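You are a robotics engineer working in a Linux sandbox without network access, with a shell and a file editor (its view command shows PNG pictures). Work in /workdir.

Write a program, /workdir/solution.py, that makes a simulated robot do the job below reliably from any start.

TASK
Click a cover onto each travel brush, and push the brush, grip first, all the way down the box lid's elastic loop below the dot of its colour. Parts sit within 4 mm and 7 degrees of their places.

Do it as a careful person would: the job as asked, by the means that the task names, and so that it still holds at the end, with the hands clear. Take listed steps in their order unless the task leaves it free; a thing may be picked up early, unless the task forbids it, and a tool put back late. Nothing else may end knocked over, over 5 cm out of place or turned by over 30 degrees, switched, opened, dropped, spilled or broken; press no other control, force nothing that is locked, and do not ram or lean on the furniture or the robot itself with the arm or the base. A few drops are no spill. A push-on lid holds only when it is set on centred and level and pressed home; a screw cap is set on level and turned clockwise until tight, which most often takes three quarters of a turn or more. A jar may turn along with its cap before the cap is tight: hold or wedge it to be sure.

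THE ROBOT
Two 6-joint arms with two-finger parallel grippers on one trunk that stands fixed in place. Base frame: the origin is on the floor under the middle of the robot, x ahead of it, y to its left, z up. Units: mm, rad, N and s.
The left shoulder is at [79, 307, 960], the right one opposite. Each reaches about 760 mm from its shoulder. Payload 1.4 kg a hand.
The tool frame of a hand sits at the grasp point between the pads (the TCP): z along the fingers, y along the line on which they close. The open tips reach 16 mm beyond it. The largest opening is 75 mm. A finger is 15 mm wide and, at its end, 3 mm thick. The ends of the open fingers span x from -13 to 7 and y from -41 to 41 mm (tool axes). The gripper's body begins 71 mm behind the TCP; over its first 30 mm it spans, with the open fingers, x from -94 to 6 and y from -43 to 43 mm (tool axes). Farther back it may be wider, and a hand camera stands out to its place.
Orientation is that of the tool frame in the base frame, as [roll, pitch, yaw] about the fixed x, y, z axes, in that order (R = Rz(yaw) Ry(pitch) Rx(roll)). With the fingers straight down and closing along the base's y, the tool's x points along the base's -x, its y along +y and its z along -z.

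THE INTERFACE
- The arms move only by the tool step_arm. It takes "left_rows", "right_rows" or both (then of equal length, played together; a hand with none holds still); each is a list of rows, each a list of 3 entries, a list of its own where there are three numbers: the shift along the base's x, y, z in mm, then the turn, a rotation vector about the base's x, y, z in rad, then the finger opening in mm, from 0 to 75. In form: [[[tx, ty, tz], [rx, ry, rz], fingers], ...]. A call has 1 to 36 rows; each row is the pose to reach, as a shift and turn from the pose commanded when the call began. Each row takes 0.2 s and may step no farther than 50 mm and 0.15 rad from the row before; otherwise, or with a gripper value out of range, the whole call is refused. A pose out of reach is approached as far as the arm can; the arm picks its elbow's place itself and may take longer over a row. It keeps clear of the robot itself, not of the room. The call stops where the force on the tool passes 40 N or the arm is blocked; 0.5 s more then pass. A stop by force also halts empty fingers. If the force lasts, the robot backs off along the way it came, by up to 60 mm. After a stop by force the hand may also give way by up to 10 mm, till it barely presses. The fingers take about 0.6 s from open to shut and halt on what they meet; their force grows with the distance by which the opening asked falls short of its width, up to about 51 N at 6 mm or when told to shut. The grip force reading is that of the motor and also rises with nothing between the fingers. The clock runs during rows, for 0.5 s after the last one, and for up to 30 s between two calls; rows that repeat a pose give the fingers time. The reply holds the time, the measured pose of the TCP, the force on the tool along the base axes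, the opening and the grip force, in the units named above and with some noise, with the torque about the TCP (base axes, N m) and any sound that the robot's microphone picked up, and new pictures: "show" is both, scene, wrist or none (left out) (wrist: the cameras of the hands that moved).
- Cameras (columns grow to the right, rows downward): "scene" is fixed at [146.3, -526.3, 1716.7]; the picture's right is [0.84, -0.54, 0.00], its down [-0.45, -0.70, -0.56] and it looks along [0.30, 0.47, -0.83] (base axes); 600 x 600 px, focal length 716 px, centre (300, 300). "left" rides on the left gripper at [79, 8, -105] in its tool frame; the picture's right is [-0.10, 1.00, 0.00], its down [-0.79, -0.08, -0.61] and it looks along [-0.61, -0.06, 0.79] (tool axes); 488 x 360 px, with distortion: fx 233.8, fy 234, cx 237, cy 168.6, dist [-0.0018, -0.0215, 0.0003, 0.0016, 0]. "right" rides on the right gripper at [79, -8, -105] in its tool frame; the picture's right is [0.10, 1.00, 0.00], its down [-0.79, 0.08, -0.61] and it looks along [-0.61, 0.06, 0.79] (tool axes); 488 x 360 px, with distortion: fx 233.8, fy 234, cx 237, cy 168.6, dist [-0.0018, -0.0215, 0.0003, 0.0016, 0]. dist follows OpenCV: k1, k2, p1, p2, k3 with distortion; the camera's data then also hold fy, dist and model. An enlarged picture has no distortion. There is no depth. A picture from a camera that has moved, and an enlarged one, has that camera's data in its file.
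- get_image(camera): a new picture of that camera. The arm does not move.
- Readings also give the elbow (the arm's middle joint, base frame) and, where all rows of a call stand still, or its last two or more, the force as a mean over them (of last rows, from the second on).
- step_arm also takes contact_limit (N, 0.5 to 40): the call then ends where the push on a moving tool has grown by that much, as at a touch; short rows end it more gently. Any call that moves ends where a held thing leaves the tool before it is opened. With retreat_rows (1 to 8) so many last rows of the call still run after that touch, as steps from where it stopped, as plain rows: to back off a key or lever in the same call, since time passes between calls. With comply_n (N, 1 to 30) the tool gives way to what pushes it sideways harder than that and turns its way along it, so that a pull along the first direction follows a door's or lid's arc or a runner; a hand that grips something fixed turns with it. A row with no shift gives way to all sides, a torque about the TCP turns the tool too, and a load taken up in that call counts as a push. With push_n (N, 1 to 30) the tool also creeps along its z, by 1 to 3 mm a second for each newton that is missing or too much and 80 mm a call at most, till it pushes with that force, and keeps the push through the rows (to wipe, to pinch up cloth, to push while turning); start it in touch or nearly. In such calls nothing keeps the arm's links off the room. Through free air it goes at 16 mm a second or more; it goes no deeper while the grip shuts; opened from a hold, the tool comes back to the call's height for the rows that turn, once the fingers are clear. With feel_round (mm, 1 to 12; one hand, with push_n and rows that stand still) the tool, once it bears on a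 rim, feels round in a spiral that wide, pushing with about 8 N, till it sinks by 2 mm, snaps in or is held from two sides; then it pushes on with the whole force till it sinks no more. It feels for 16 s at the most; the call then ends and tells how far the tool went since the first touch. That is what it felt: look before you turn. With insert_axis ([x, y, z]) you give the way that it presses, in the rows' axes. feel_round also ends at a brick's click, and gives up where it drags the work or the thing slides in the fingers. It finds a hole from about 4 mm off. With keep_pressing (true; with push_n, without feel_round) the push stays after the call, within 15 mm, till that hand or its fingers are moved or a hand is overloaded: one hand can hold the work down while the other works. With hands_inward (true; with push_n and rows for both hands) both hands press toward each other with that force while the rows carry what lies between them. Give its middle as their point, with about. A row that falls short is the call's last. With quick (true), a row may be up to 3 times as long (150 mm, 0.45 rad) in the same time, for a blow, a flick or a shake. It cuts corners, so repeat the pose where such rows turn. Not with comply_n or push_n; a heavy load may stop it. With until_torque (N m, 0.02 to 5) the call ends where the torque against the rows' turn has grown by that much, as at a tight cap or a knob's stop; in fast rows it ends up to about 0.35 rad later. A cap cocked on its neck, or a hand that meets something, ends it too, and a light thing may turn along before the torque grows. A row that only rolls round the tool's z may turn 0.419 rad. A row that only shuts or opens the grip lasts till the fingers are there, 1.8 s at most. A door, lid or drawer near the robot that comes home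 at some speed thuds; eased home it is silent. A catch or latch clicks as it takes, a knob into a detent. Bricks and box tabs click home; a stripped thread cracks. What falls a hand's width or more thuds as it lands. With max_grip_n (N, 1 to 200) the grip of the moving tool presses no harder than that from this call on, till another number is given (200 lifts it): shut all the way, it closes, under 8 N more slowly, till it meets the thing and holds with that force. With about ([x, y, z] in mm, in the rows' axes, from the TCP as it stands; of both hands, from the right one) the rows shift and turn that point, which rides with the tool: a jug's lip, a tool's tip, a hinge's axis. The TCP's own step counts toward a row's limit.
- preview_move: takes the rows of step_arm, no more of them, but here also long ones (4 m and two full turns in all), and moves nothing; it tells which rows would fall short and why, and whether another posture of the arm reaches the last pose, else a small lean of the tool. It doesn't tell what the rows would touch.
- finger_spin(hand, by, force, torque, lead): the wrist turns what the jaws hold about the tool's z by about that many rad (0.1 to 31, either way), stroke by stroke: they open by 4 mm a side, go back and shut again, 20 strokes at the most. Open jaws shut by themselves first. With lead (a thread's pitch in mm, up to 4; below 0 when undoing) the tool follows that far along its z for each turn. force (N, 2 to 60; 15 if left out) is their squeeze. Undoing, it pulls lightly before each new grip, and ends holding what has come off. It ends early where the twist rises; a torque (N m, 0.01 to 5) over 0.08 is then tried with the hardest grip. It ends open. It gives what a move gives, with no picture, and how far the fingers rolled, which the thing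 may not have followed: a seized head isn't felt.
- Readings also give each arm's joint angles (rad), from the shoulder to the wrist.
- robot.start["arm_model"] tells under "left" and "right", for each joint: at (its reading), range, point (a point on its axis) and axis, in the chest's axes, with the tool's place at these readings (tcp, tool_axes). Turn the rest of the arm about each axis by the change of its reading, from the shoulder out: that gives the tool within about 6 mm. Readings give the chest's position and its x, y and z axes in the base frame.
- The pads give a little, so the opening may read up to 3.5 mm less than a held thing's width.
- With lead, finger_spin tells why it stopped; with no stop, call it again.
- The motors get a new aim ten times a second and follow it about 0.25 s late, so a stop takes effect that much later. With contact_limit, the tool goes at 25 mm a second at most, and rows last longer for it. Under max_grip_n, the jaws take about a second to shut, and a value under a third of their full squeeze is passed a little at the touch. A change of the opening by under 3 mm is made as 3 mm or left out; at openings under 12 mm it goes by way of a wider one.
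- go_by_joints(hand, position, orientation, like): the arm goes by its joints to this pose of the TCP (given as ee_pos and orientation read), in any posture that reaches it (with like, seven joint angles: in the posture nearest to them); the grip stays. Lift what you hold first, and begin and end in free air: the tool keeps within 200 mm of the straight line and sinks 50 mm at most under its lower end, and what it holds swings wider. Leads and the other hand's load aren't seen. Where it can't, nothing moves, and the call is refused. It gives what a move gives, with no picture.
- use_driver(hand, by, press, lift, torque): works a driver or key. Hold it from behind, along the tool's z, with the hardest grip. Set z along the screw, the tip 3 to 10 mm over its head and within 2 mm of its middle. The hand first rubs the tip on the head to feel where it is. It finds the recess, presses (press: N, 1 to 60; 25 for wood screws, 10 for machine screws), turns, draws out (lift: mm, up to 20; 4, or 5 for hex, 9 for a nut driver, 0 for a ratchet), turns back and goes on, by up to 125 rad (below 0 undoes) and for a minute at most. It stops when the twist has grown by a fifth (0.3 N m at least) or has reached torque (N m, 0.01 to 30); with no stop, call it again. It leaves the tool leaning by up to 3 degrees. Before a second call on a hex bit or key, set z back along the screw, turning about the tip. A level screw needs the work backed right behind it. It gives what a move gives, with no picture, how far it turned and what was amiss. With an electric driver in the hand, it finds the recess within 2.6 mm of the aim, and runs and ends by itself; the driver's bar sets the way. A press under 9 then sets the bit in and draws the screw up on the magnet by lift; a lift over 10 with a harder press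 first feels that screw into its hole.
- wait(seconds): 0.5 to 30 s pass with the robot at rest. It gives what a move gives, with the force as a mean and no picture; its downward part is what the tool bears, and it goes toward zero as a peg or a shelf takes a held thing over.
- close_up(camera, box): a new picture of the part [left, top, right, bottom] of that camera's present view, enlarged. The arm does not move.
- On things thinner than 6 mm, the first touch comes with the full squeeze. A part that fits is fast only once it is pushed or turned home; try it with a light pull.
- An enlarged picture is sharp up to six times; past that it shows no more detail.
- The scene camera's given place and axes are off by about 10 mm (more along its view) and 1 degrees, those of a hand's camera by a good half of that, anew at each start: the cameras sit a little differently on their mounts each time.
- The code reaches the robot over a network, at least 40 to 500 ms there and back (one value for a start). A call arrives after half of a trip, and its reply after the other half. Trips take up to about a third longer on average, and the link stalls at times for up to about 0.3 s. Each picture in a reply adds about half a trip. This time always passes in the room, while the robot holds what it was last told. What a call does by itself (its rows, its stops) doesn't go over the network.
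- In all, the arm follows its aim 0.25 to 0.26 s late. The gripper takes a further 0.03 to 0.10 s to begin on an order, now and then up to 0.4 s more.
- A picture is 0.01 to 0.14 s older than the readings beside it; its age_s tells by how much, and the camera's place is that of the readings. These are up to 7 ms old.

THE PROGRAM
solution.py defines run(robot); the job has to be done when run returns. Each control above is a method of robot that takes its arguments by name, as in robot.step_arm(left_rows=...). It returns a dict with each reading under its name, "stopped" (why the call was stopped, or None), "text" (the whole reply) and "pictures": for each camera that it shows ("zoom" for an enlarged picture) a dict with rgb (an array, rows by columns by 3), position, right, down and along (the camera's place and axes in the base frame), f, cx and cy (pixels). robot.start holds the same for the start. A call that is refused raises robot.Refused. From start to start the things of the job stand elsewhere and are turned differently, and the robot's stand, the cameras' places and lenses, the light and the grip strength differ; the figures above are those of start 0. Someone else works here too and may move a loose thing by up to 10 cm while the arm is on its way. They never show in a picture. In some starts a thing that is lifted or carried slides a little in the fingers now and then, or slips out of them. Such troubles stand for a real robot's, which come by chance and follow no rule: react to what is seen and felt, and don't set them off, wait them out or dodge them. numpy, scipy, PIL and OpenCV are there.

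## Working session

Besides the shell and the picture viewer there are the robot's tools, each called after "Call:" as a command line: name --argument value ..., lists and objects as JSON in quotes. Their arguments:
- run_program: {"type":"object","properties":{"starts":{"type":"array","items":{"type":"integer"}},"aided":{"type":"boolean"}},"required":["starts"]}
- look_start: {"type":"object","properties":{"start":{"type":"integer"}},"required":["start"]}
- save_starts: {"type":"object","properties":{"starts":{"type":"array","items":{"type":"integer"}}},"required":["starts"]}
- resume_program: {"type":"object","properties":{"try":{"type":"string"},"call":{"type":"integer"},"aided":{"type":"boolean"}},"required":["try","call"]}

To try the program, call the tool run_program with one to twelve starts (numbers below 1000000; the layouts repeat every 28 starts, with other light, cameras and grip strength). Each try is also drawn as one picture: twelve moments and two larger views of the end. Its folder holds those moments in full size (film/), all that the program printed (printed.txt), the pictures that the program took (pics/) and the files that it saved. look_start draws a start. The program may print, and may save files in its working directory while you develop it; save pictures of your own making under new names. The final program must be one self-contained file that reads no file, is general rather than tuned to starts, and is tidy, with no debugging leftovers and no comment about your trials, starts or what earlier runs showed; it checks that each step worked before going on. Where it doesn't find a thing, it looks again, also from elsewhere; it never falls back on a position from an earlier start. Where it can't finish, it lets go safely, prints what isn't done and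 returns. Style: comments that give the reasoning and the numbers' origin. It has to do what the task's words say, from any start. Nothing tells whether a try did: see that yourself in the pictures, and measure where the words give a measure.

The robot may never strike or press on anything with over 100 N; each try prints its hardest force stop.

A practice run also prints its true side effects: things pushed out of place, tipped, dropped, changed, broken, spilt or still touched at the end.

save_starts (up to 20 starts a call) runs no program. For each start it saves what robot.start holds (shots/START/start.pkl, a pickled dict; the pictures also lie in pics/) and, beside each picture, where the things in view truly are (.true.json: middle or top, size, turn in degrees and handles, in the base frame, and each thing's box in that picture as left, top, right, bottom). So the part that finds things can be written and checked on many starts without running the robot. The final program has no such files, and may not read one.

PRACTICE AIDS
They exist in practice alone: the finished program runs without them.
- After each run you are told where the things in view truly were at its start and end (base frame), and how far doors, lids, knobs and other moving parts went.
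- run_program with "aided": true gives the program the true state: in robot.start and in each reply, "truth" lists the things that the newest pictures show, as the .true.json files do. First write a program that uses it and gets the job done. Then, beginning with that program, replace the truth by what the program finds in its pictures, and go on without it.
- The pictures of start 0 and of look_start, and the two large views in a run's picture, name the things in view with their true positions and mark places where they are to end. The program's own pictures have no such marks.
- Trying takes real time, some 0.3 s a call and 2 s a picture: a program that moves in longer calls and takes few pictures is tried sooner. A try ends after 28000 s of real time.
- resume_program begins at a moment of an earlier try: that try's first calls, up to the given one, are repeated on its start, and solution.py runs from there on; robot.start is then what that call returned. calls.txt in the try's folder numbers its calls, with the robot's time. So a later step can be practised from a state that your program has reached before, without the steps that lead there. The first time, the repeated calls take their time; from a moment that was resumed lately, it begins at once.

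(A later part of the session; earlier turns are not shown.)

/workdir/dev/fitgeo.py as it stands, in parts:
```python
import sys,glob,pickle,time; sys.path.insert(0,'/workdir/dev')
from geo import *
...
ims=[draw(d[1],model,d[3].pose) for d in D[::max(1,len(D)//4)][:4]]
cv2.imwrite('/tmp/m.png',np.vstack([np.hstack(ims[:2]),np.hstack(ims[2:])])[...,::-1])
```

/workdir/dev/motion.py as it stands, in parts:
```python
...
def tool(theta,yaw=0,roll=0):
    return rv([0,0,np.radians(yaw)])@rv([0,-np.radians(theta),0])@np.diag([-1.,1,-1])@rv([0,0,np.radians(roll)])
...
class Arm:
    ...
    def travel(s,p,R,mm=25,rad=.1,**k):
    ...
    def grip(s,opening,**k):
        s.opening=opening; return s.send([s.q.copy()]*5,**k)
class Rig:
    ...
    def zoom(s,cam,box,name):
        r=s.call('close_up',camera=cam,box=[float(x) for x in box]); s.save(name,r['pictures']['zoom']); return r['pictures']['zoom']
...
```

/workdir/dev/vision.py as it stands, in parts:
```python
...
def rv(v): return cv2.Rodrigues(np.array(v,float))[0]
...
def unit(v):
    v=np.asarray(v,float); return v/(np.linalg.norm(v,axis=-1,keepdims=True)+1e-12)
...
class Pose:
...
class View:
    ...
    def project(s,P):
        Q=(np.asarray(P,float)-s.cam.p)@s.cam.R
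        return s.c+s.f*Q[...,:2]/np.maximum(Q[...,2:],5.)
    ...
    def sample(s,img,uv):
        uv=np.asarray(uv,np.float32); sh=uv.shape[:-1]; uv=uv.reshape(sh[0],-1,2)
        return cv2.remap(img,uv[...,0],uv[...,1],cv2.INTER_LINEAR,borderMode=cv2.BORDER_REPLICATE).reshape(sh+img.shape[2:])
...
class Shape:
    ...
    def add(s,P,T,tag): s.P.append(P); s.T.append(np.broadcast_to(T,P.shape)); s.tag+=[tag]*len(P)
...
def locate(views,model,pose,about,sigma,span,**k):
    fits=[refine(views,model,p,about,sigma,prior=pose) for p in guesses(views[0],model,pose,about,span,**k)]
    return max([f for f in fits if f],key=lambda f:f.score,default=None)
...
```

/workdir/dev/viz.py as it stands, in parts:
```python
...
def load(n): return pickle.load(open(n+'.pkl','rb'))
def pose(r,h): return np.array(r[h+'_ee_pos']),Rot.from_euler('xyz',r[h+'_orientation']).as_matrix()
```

View /tmp/m2.png

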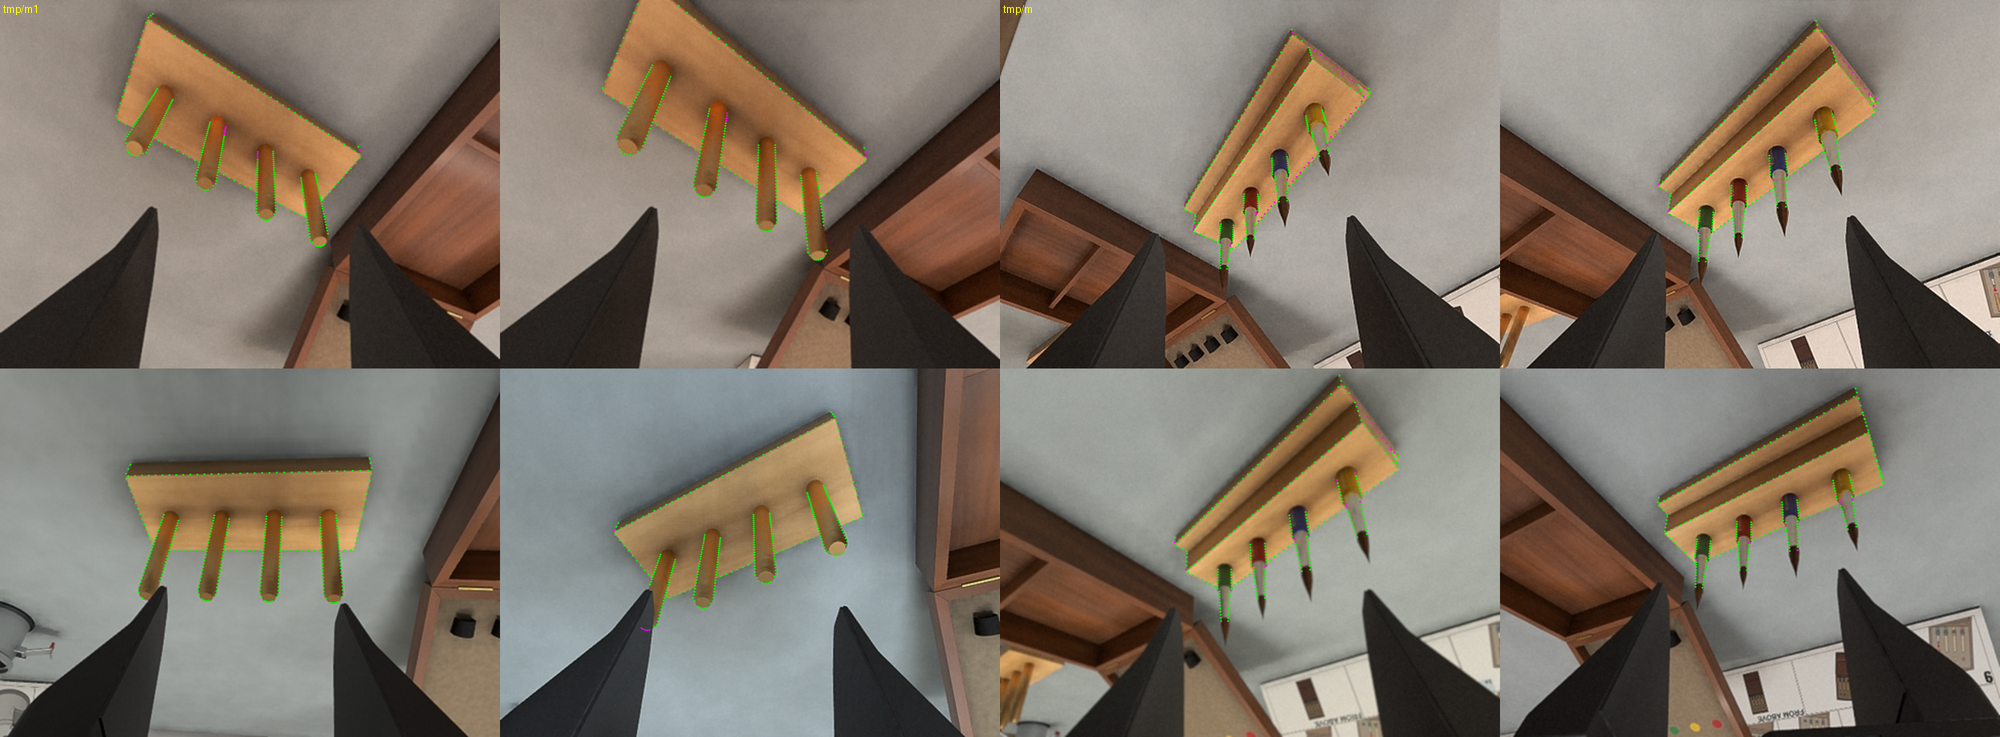

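```bash
cd /workdir
sed -i 's/^G=dict(lw.*/G=dict(lw=88,ll=218.6,l0=-.6,rim=8.7,floor=-13.4,du=164.5,dr=6.35,u0=28,u1=42.1,ln=-9.5,lr=8.2,lr1=8.5,pitch=34,/; s/^       px=35.*/       px=34.8,py=84.7,pz=17.2,cr=5.8,cz=98,cc=95.6,ct=3.6,sx=21.9,sy=85,sz=34,bx=34.9,by=85.1,bz=11.4,gr=5.73,gz=57,f1=65,fr=4.1,f2=80,fr2=3.1)/' dev/geo.py
cat dev/motion.py - > solution.py <<'E'
def run(robot):
    g=Rig(robot); R=g.arms['right']; L=g.arms['left']
    R.travel([400,-380,980],tool(20,0))
    for o in (75,40,12):
        R.grip(o); print(R.gap); 
        for k in (-1,1):
            u=237+k*o*.85+8; g.zoom('right',[u-40,120,u+41.33,180],f'f{o}_{k}')
    R.grip(75)
    p=[430,-352,825]; R.travel(np.add(p,[0,0,80]),tool(55,-5)); R.travel(p,tool(55,-5)); g.zoom('right',[60,0,426,270],'c0'); g.zoom('right',[183,90,305,180],'c1'); g.zoom('right',[183,20,305,110],'c2')
    R.travel([400,-380,980],tool(55,0))
    p=[425,88,830]; L.travel(np.add(p,[0,0,120]),tool(55,10)); L.travel(p,tool(55,10)); L.grip(0);g.zoom('left',[60,0,426,270],'b0'); 
    for i,u in enumerate((110,180,250,320)): g.zoom('left',[u-60,80,u+110,205],f'b{i+1}')
    L.travel(np.add(p,[0,0,150]),tool(55,10));L.travel([330,350,980],tool(30,0))
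E
```

```text
(no output)
```

Call:
run_program --starts '[0]' --aided true

```text
start 0: the program ran to its end; ended at 38 s after 27 calls; force stops 0; side effects: none; picture: runs/009_start0/film.png
truly, at the start (base frame, mm): walnut sketch box middle [440.0, -140.0, 760.0], turned -90.0 degrees; red travel brush middle [471.0, 75.0, 798.0], turned -80.0 degrees; yellow travel brush middle [456.0, 154.0, 799.0], turned -80.0 degrees; green travel brush middle [478.0, 36.0, 800.0], turned -80.0 degrees; blue travel brush middle [463.0, 114.0, 801.0], turned -80.0 degrees; brass travel cover middle [488.0, -292.0, 798.0], turned -95.0 degrees; brass travel cover middle [485.0, -332.0, 798.0], turned -95.0 degrees; brass travel cover middle [481.0, -372.0, 798.0], turned -95.0 degrees; brass travel cover middle [477.0, -412.0, 798.0], turned -95.0 degrees; label middle [666.0, 445.0, 815.0], turned -90.0 degrees; drilled brush stand middle [467.0, 95.0, 757.0], turned -80.0 degrees; cover peg block middle [483.0, -352.0, 759.0], turned -95.0 degrees; teal mailer right front ear middle [527.0, 690.0, 741.0], turned to -0.0 degrees (shut 90.0, open 0.0); teal mailer right inner wall middle [610.0, 623.0, 741.0], turned to 0.0 degrees (shut 90.0, open 0.0)
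truly, at the end (base frame, mm): walnut sketch box middle [440.0, -140.0, 760.0], turned -90.0 degrees; red travel brush middle [471.0, 75.0, 798.0], turned -80.0 degrees; yellow travel brush middle [456.0, 154.0, 799.0], turned -80.0 degrees; green travel brush middle [478.0, 36.0, 800.0], turned -80.0 degrees; blue travel brush middle [463.0, 114.0, 801.0], turned -80.0 degrees; brass travel cover middle [488.0, -292.0, 798.0], turned -95.0 degrees; brass travel cover middle [485.0, -332.0, 798.0], turned -95.0 degrees; brass travel cover middle [481.0, -372.0, 798.0], turned -95.0 degrees; brass travel cover middle [477.0, -412.0, 798.0], turned -95.0 degrees; cover peg block middle [483.0, -352.0, 759.0], turned -95.0 degrees; blue brush loop middle [582.0, -191.0, 795.0], slid to -0.0 (shut 0.0, open 3.0); green brush loop middle [582.0, -157.0, 795.0], slid to -0.0 (shut 0.0, open 3.0); drilled brush stand middle [467.0, 95.0, 757.0], turned -80.0 degrees; yellow brush loop middle [582.0, -123.0, 795.0], slid to -0.0 (shut 0.0, open 3.0); walnut box lid middle [647.0, -140.0, 832.0], turned to 145.0 degrees (shut 0.0, open 145.0); label middle [666.0, 445.0, 815.0], turned -90.0 degrees
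truly, parts that move: teal mailer right front ear turns from 90 (shut) to 0 (open) degrees: -0 at the start, -0 to -0 on the way, -0 at the end; teal mailer right inner wall turns from 90 (shut) to 0 (open) degrees: 0 at the start, 0 to 0 on the way, 0 at the end; blue brush loop slides from 0 (shut) to 3 (open) mm: -0 at the start, -0 to -0 on the way, -0 at the end; green brush loop slides from 0 (shut) to 3 (open) mm: -0 at the start, -0 to -0 on the way, -0 at the end; yellow brush loop slides from 0 (shut) to 3 (open) mm: -0 at the start, -0 to -0 on the way, -0 at the end; walnut box lid turns from 0 (shut) to 145 (open) degrees: 145 at the start, 145 to 145 on the way, 145 at the end; red brush loop slides from 0 (shut) to 3 (open) mm: -0 at the start, -0 to -0 on the way, -0 at the end
74.9
40.0
11.9
```

```bash
cd /workdir/runs/009_start0; cat > /tmp/a.py <<'E'
import sys,pickle; sys.path.insert(0,'/workdir/dev')
from geo import *
ld=lambda n:View(pickle.load(open(n+'.pkl','rb'))[0])
def strip(vs,pose,k,s=10):
    o=pose([0,(k-1.5)*40,0]); a=pose.R[:,2]; side=unit(np.cross(a,vs[0].cam.p-o))
    x,z=np.meshgrid(np.arange(-120,120)/s,115-np.arange(1050)/s); P=o+x[...,None]*side+z[...,None]*a
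    im=None
    for v in vs:
        uv=v.project(P); t=v.sample(v.rgb,uv); ok=(uv>0).all(-1)&(uv[...,0]<487)&(uv[...,1]<359)
        im=t if im is None else np.where(ok[...,None],t,im)
    im=(255*(im/255.)**.7).astype(np.uint8)
    for h in range(15,115,5): im[(115-h)*s,::3]=(255,0,0) if h%10==0 else (0,160,255)
    for w in range(-6,7,2): im[::5,120+w*s]=(0,255,0)
    for h in range(20,115,10): cv2.putText(im,str(h),(0,(115-h)*s),0,.6,(255,0,0),2)
    return im
v=ld('b0'); f=locate([v],stand,Pose([467,95,740],rv([0,0,np.radians(10)])),[0,0,40],[20,20,20,.1,.1,.1],70,depths=(-12,0,12)); print(f.score)
ims=[strip([v,ld(f'b{k+1}')],f.pose,k) for k in range(4)]
v=ld('c0'); f=locate([v],pegs,Pose([483,-352,740],rv([0,0,np.radians(-5)])),[0,0,40],[20,20,20,.1,.1,.1],70,depths=(-12,0,12)); print(f.score)
ims.append(strip([v,ld('c1'),ld('c2')],f.pose,1))
F=np.vstack([np.hstack([cv2.resize((255*(ld(f'f{o}_{k}').rgb/255.)**.5).astype(np.uint8),(400,350)) for k in (-1,1)]) for o in (75,40,12)])
cv2.imwrite('/tmp/m.png',np.hstack(ims+[F])[...,::-1])
E
python3 /tmp/a.py
```

```text
0.8811679233309012
0.8195660435248786
```

View /tmp/m.png

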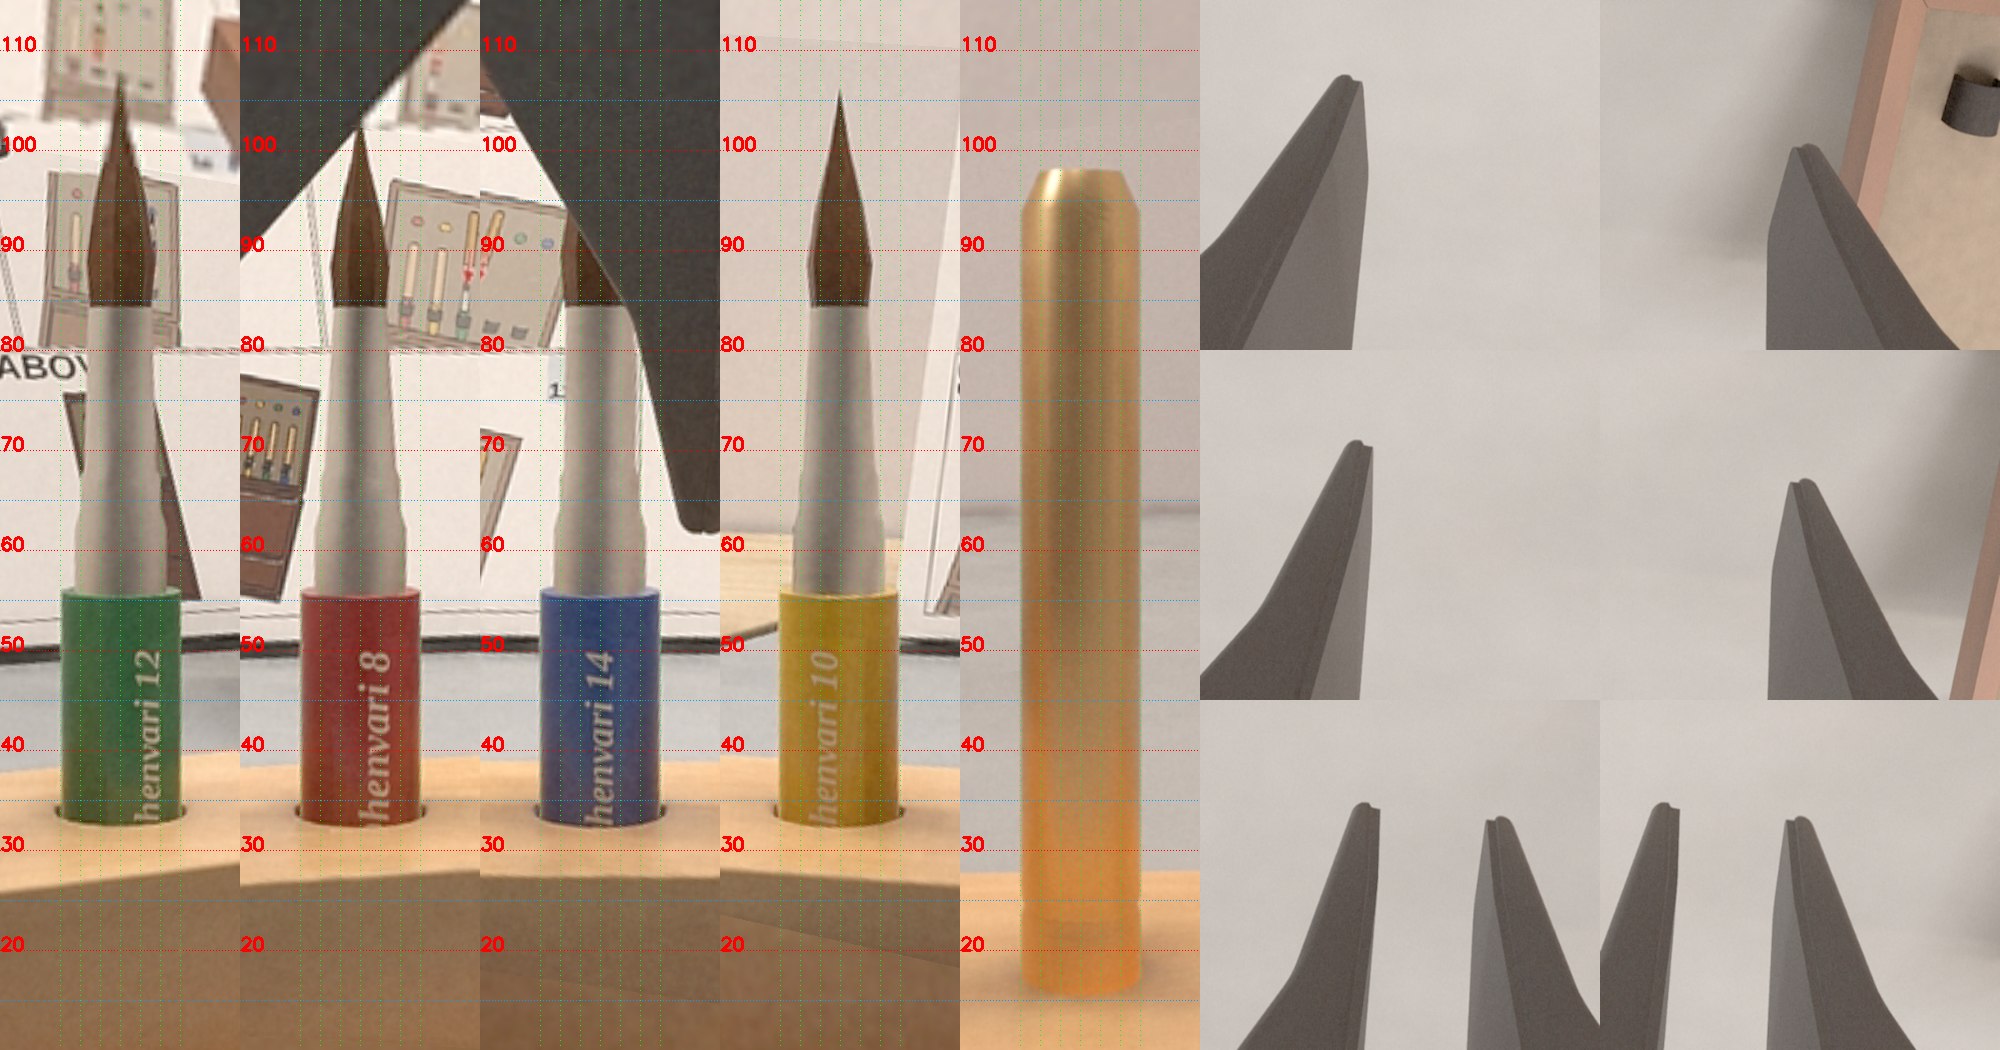

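```bash
cd /workdir; ls; ls dev runs; cat dev/motion.py
```

```text
dev
pics
runs
shots
solution.py
start0
dev:
base0.py
fitgeo.py
geo.py
kin.py
mont.py
motion.py
vision.py
viz.py

runs:
003_start0
004_start0
005_start0
005_start12
006_start0
007_start0
008_start0
008_start22
008_start24
009_start0
import numpy as np, pickle, time
import cv2
from PIL import Image
from scipy.spatial.transform import Rotation as Rot
from scipy.optimize import least_squares
np.set_printoptions(precision=2,suppress=True,linewidth=200)
def rv(v): return cv2.Rodrigues(np.array(v,float))[0]
def logR(R): return Rot.from_matrix(R).as_rotvec()
def unit(v): v=np.asarray(v,float); return v/np.linalg.norm(v)
def tool(theta,yaw=0,roll=0):
    return rv([0,0,np.radians(yaw)])@rv([0,-np.radians(theta),0])@np.diag([-1.,1,-1])@rv([0,0,np.radians(roll)])
IDX=[0,1,3,4,5,6]
class Arm:
    def __init__(s,rig,hand,start):
        s.rig=rig; s.hand=hand
        m=start['arm_model'][hand]; chest=np.round(np.array(start['chest position'])/5)*5
        s.at=np.array(m['at'])[IDX]; s.rng=np.array(m['range'])[IDX]; s.pt=np.array(m['point'])[IDX]+chest
        s.ax=np.array([unit(a) for a in np.array(m['axis'])[IDX]])
        s.tcp=np.array(m['tcp'])+chest; s.R0=Rot.from_matrix(np.array(m['tool_axes']).T).as_matrix()
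        s.read(start); s.qc=s.q.copy(); s.opening=75. if s.gap>70 else 0.
        s.adj=np.zeros((2,6))
    def fk(s,q,jac=False):
        R=np.eye(3); t=np.zeros(3); P=[];A=[]
        for i in range(6):
            P.append(R@s.pt[i]+t); A.append(R@s.ax[i])
            Ri=rv(s.ax[i]*(q[i]-s.at[i])); t=t+R@(s.pt[i]-Ri@s.pt[i]); R=R@Ri
        p=R@s.tcp+t
        if jac: return p,R@s.R0,np.r_[np.cross(A,p-np.array(P)).T,np.array(A).T]
        return p,R@s.R0
    def ik(s,p,R,q0=None,margin=0.):
        q=(s.q if q0 is None else q0).copy(); w=np.array([1,1,1,200,200,200.])
        for it in range(60):
            pp,RR,J=s.fk(q,True); e=np.r_[p-pp,logR(R@RR.T)]*w; J=J*w[:,None]
            if np.abs(e).max()<.01: break
            dq=np.linalg.solve(J.T@J+np.eye(6)*30,J.T@e)
            q=np.clip(q+dq*min(1,.4/np.abs(dq).max()),s.rng[:,0]+margin,s.rng[:,1]-margin)
        return q,np.linalg.norm(e)
    def read(s,r):
        h=s.hand; s.p=np.array(r[h+'_ee_pos']); s.R=Rot.from_euler('xyz',r[h+'_orientation']).as_matrix()
        s.q=s.ik(s.p,s.R,np.array(r[h+'_joint angles'])[IDX])[0]
        s.gap=r[h+'_finger_gap']; s.force=np.array(r[h+'_contact_force']); s.torque=np.array(r[h+'_wrist_torque'])
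    def band(s,q):
        p,_=s.fk(q); r=np.hypot(*(p-s.pt[0])[:2])
        return np.array([8,.052*r,17,23,20,15])/1000
    def edge(s,q,sg):
        return sg*(s.band(q)+np.where(sg>0,s.adj[0],s.adj[1]))
    def rows(s,Q):
        p0,R0=s.fk(s.qc); out=[]
        for q in Q:
            p,R=s.fk(q); out.append([(p-p0).tolist(),logR(R@R0.T).tolist(),float(s.opening)])
        return out
    def send(s,Q,**k):
        Q=[np.clip(q,s.rng[:,0]+.005,s.rng[:,1]-.005) for q in Q]
        full=[]; prev=s.qc
        for q in Q:
            (p0,R0),(p1,R1)=s.fk(prev),s.fk(q)
            n=int(max(1,np.ceil(np.linalg.norm(p1-p0)/42),np.ceil(np.linalg.norm(logR(R1@R0.T))/.13)))
            full+=[prev+(q-prev)*(i+1)/n for i in range(n)]; prev=q
        for i in range(0,len(full),36):
            part=full[i:i+36]
            r=s.rig.call('step_arm',**{s.hand+'_rows':s.rows(part)},**k)
            s.qc=part[-1]
            s.rig.log.append((s.hand,s.qc.copy(),s.q.copy(),s.force.copy(),s.torque.copy()))
            if r['stopped']: print('STOP',r['stopped']); return r
        return r
    def travel(s,p,R,mm=25,rad=.1,**k):
        d=np.array(p)-s.p; w=logR(R@s.R.T); n=int(max(1,np.ceil(np.linalg.norm(d)/mm),np.ceil(np.linalg.norm(w)/rad)))
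        Q=[]; q=s.q; lead=s.qc-s.q
        for i in range(1,n+1):
            q1,e=s.ik(s.p+d*i/n,rv(w*i/n)@s.R,q,margin=.04)
            dq=q1-q; g=np.clip(np.abs(dq)/.004,0,1)
            lead=lead*(1-g)+g*s.edge(q1,np.sign(dq))
            Q.append(q1+lead); q=q1
        if e>1: print('unreachable',e)
        return s.send(Q+[Q[-1]]*2,**k)
    def servo(s,p,R,tol=.7,atol=1.,n=12,at=(0,0,0),verbose=False):
        at=np.array(at,float); goal=np.array(p)+R@at; last=np.zeros(6)
        for it in range(n+1):
            _,_,J=s.fk(s.q,True); arm=s.R@at
            J[:3]+=np.cross(J[3:].T,arm).T
            ep=goal-s.p-arm; ew=logR(R@s.R.T)
            if verbose: print('   ',it,ep,np.degrees(ew),1000*(s.qc-s.q))
            if (np.linalg.norm(ep)<tol and np.degrees(np.linalg.norm(ew))<atol) or it==n: break
            w=np.r_[np.ones(3)/tol,np.ones(3)/np.radians(atol)]; A=J*w[:,None]; e=np.r_[ep,ew]*w
            best=None; jump=np.array([1,2.5,2.5,1.5,1.5,1.5])/1000; noise=(np.linalg.norm(A,axis=0)*jump)**2
            for m in range(1,64):
                on=np.array([m>>j&1 for j in range(6)],bool)
                x=np.linalg.lstsq(A[:,on],e,rcond=None)[0]
                c=np.sum((A[:,on]@x-e)**2)+.15*noise[on].sum()+.01*on.sum()
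                if best is None or c<best[0]: best=(c,on,x)
            dq=np.zeros(6); dq[best[1]]=best[2]; sg=np.sign(dq)
            fresh=s.q+dq+s.edge(s.q,sg)-sg*.003
            again=s.qc+sg*np.maximum(np.abs(dq),.0015)
            qc=np.where(sg==0,s.q+.5*(s.qc-s.q),np.where(sg==last,again,fresh))
            q0=s.q; s.send([qc]*3); last=sg
            moved=(s.q-q0)*sg>.002
            seen=(s.qc-s.q)*sg-s.band(s.q)
            for j in np.nonzero(moved)[0]:
                k=0 if sg[j]>0 else 1; s.adj[k,j]+=.4*(np.clip(seen[j],-.015,.015)-s.adj[k,j])
        return it,np.linalg.norm(ep),np.degrees(np.linalg.norm(ew))
    def lock(s): s.send([s.q.copy()]*2)
    def grip(s,opening,**k):
        s.opening=opening; return s.send([s.q.copy()]*5,**k)
class Rig:
    def __init__(s,robot):
        s.robot=robot; s.log=[]; s.arms={h:Arm(s,h,robot.start) for h in ('left','right')}; s.last=robot.start; s.truth=robot.start.get('truth')
    def call(s,name,**k):
        r=getattr(s.robot,name)(**k)
        if 'left_ee_pos' in r:
            s.last=r
            for a in s.arms.values(): a.read(r)
        if 'truth' in r: s.truth=r['truth']
        return r
    def save(s,name,pic):
        Image.fromarray(pic['rgb']).save(name+'.png'); pickle.dump((pic,{k:v for k,v in s.last.items() if k!='pictures'},s.truth),open(name+'.pkl','wb'))
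    def pic(s,cam,name):
        r=s.call('get_image',camera=cam); s.save(name,r['pictures'][cam]); return r['pictures'][cam]
    def zoom(s,cam,box,name):
        r=s.call('close_up',camera=cam,box=[float(x) for x in box]); s.save(name,r['pictures']['zoom']); return r['pictures']['zoom']
    def szoom(s,P,size,name):
        c=s.robot.start['pictures'].get('scene') or s.pic('scene','scene'); d=np.array(P)-c['position']; z=d@c['along']
        u=c['cx']+c['f']*(d@c['right'])/z; v=c['cy']+c['f']*(d@c['down'])/z; h=size/2*c['f']/z
        u=np.clip(u,h,600-h); v=np.clip(v,h,600-h)
        return s.zoom('scene',[u-h,v-h,u+h,v+h],name)
```

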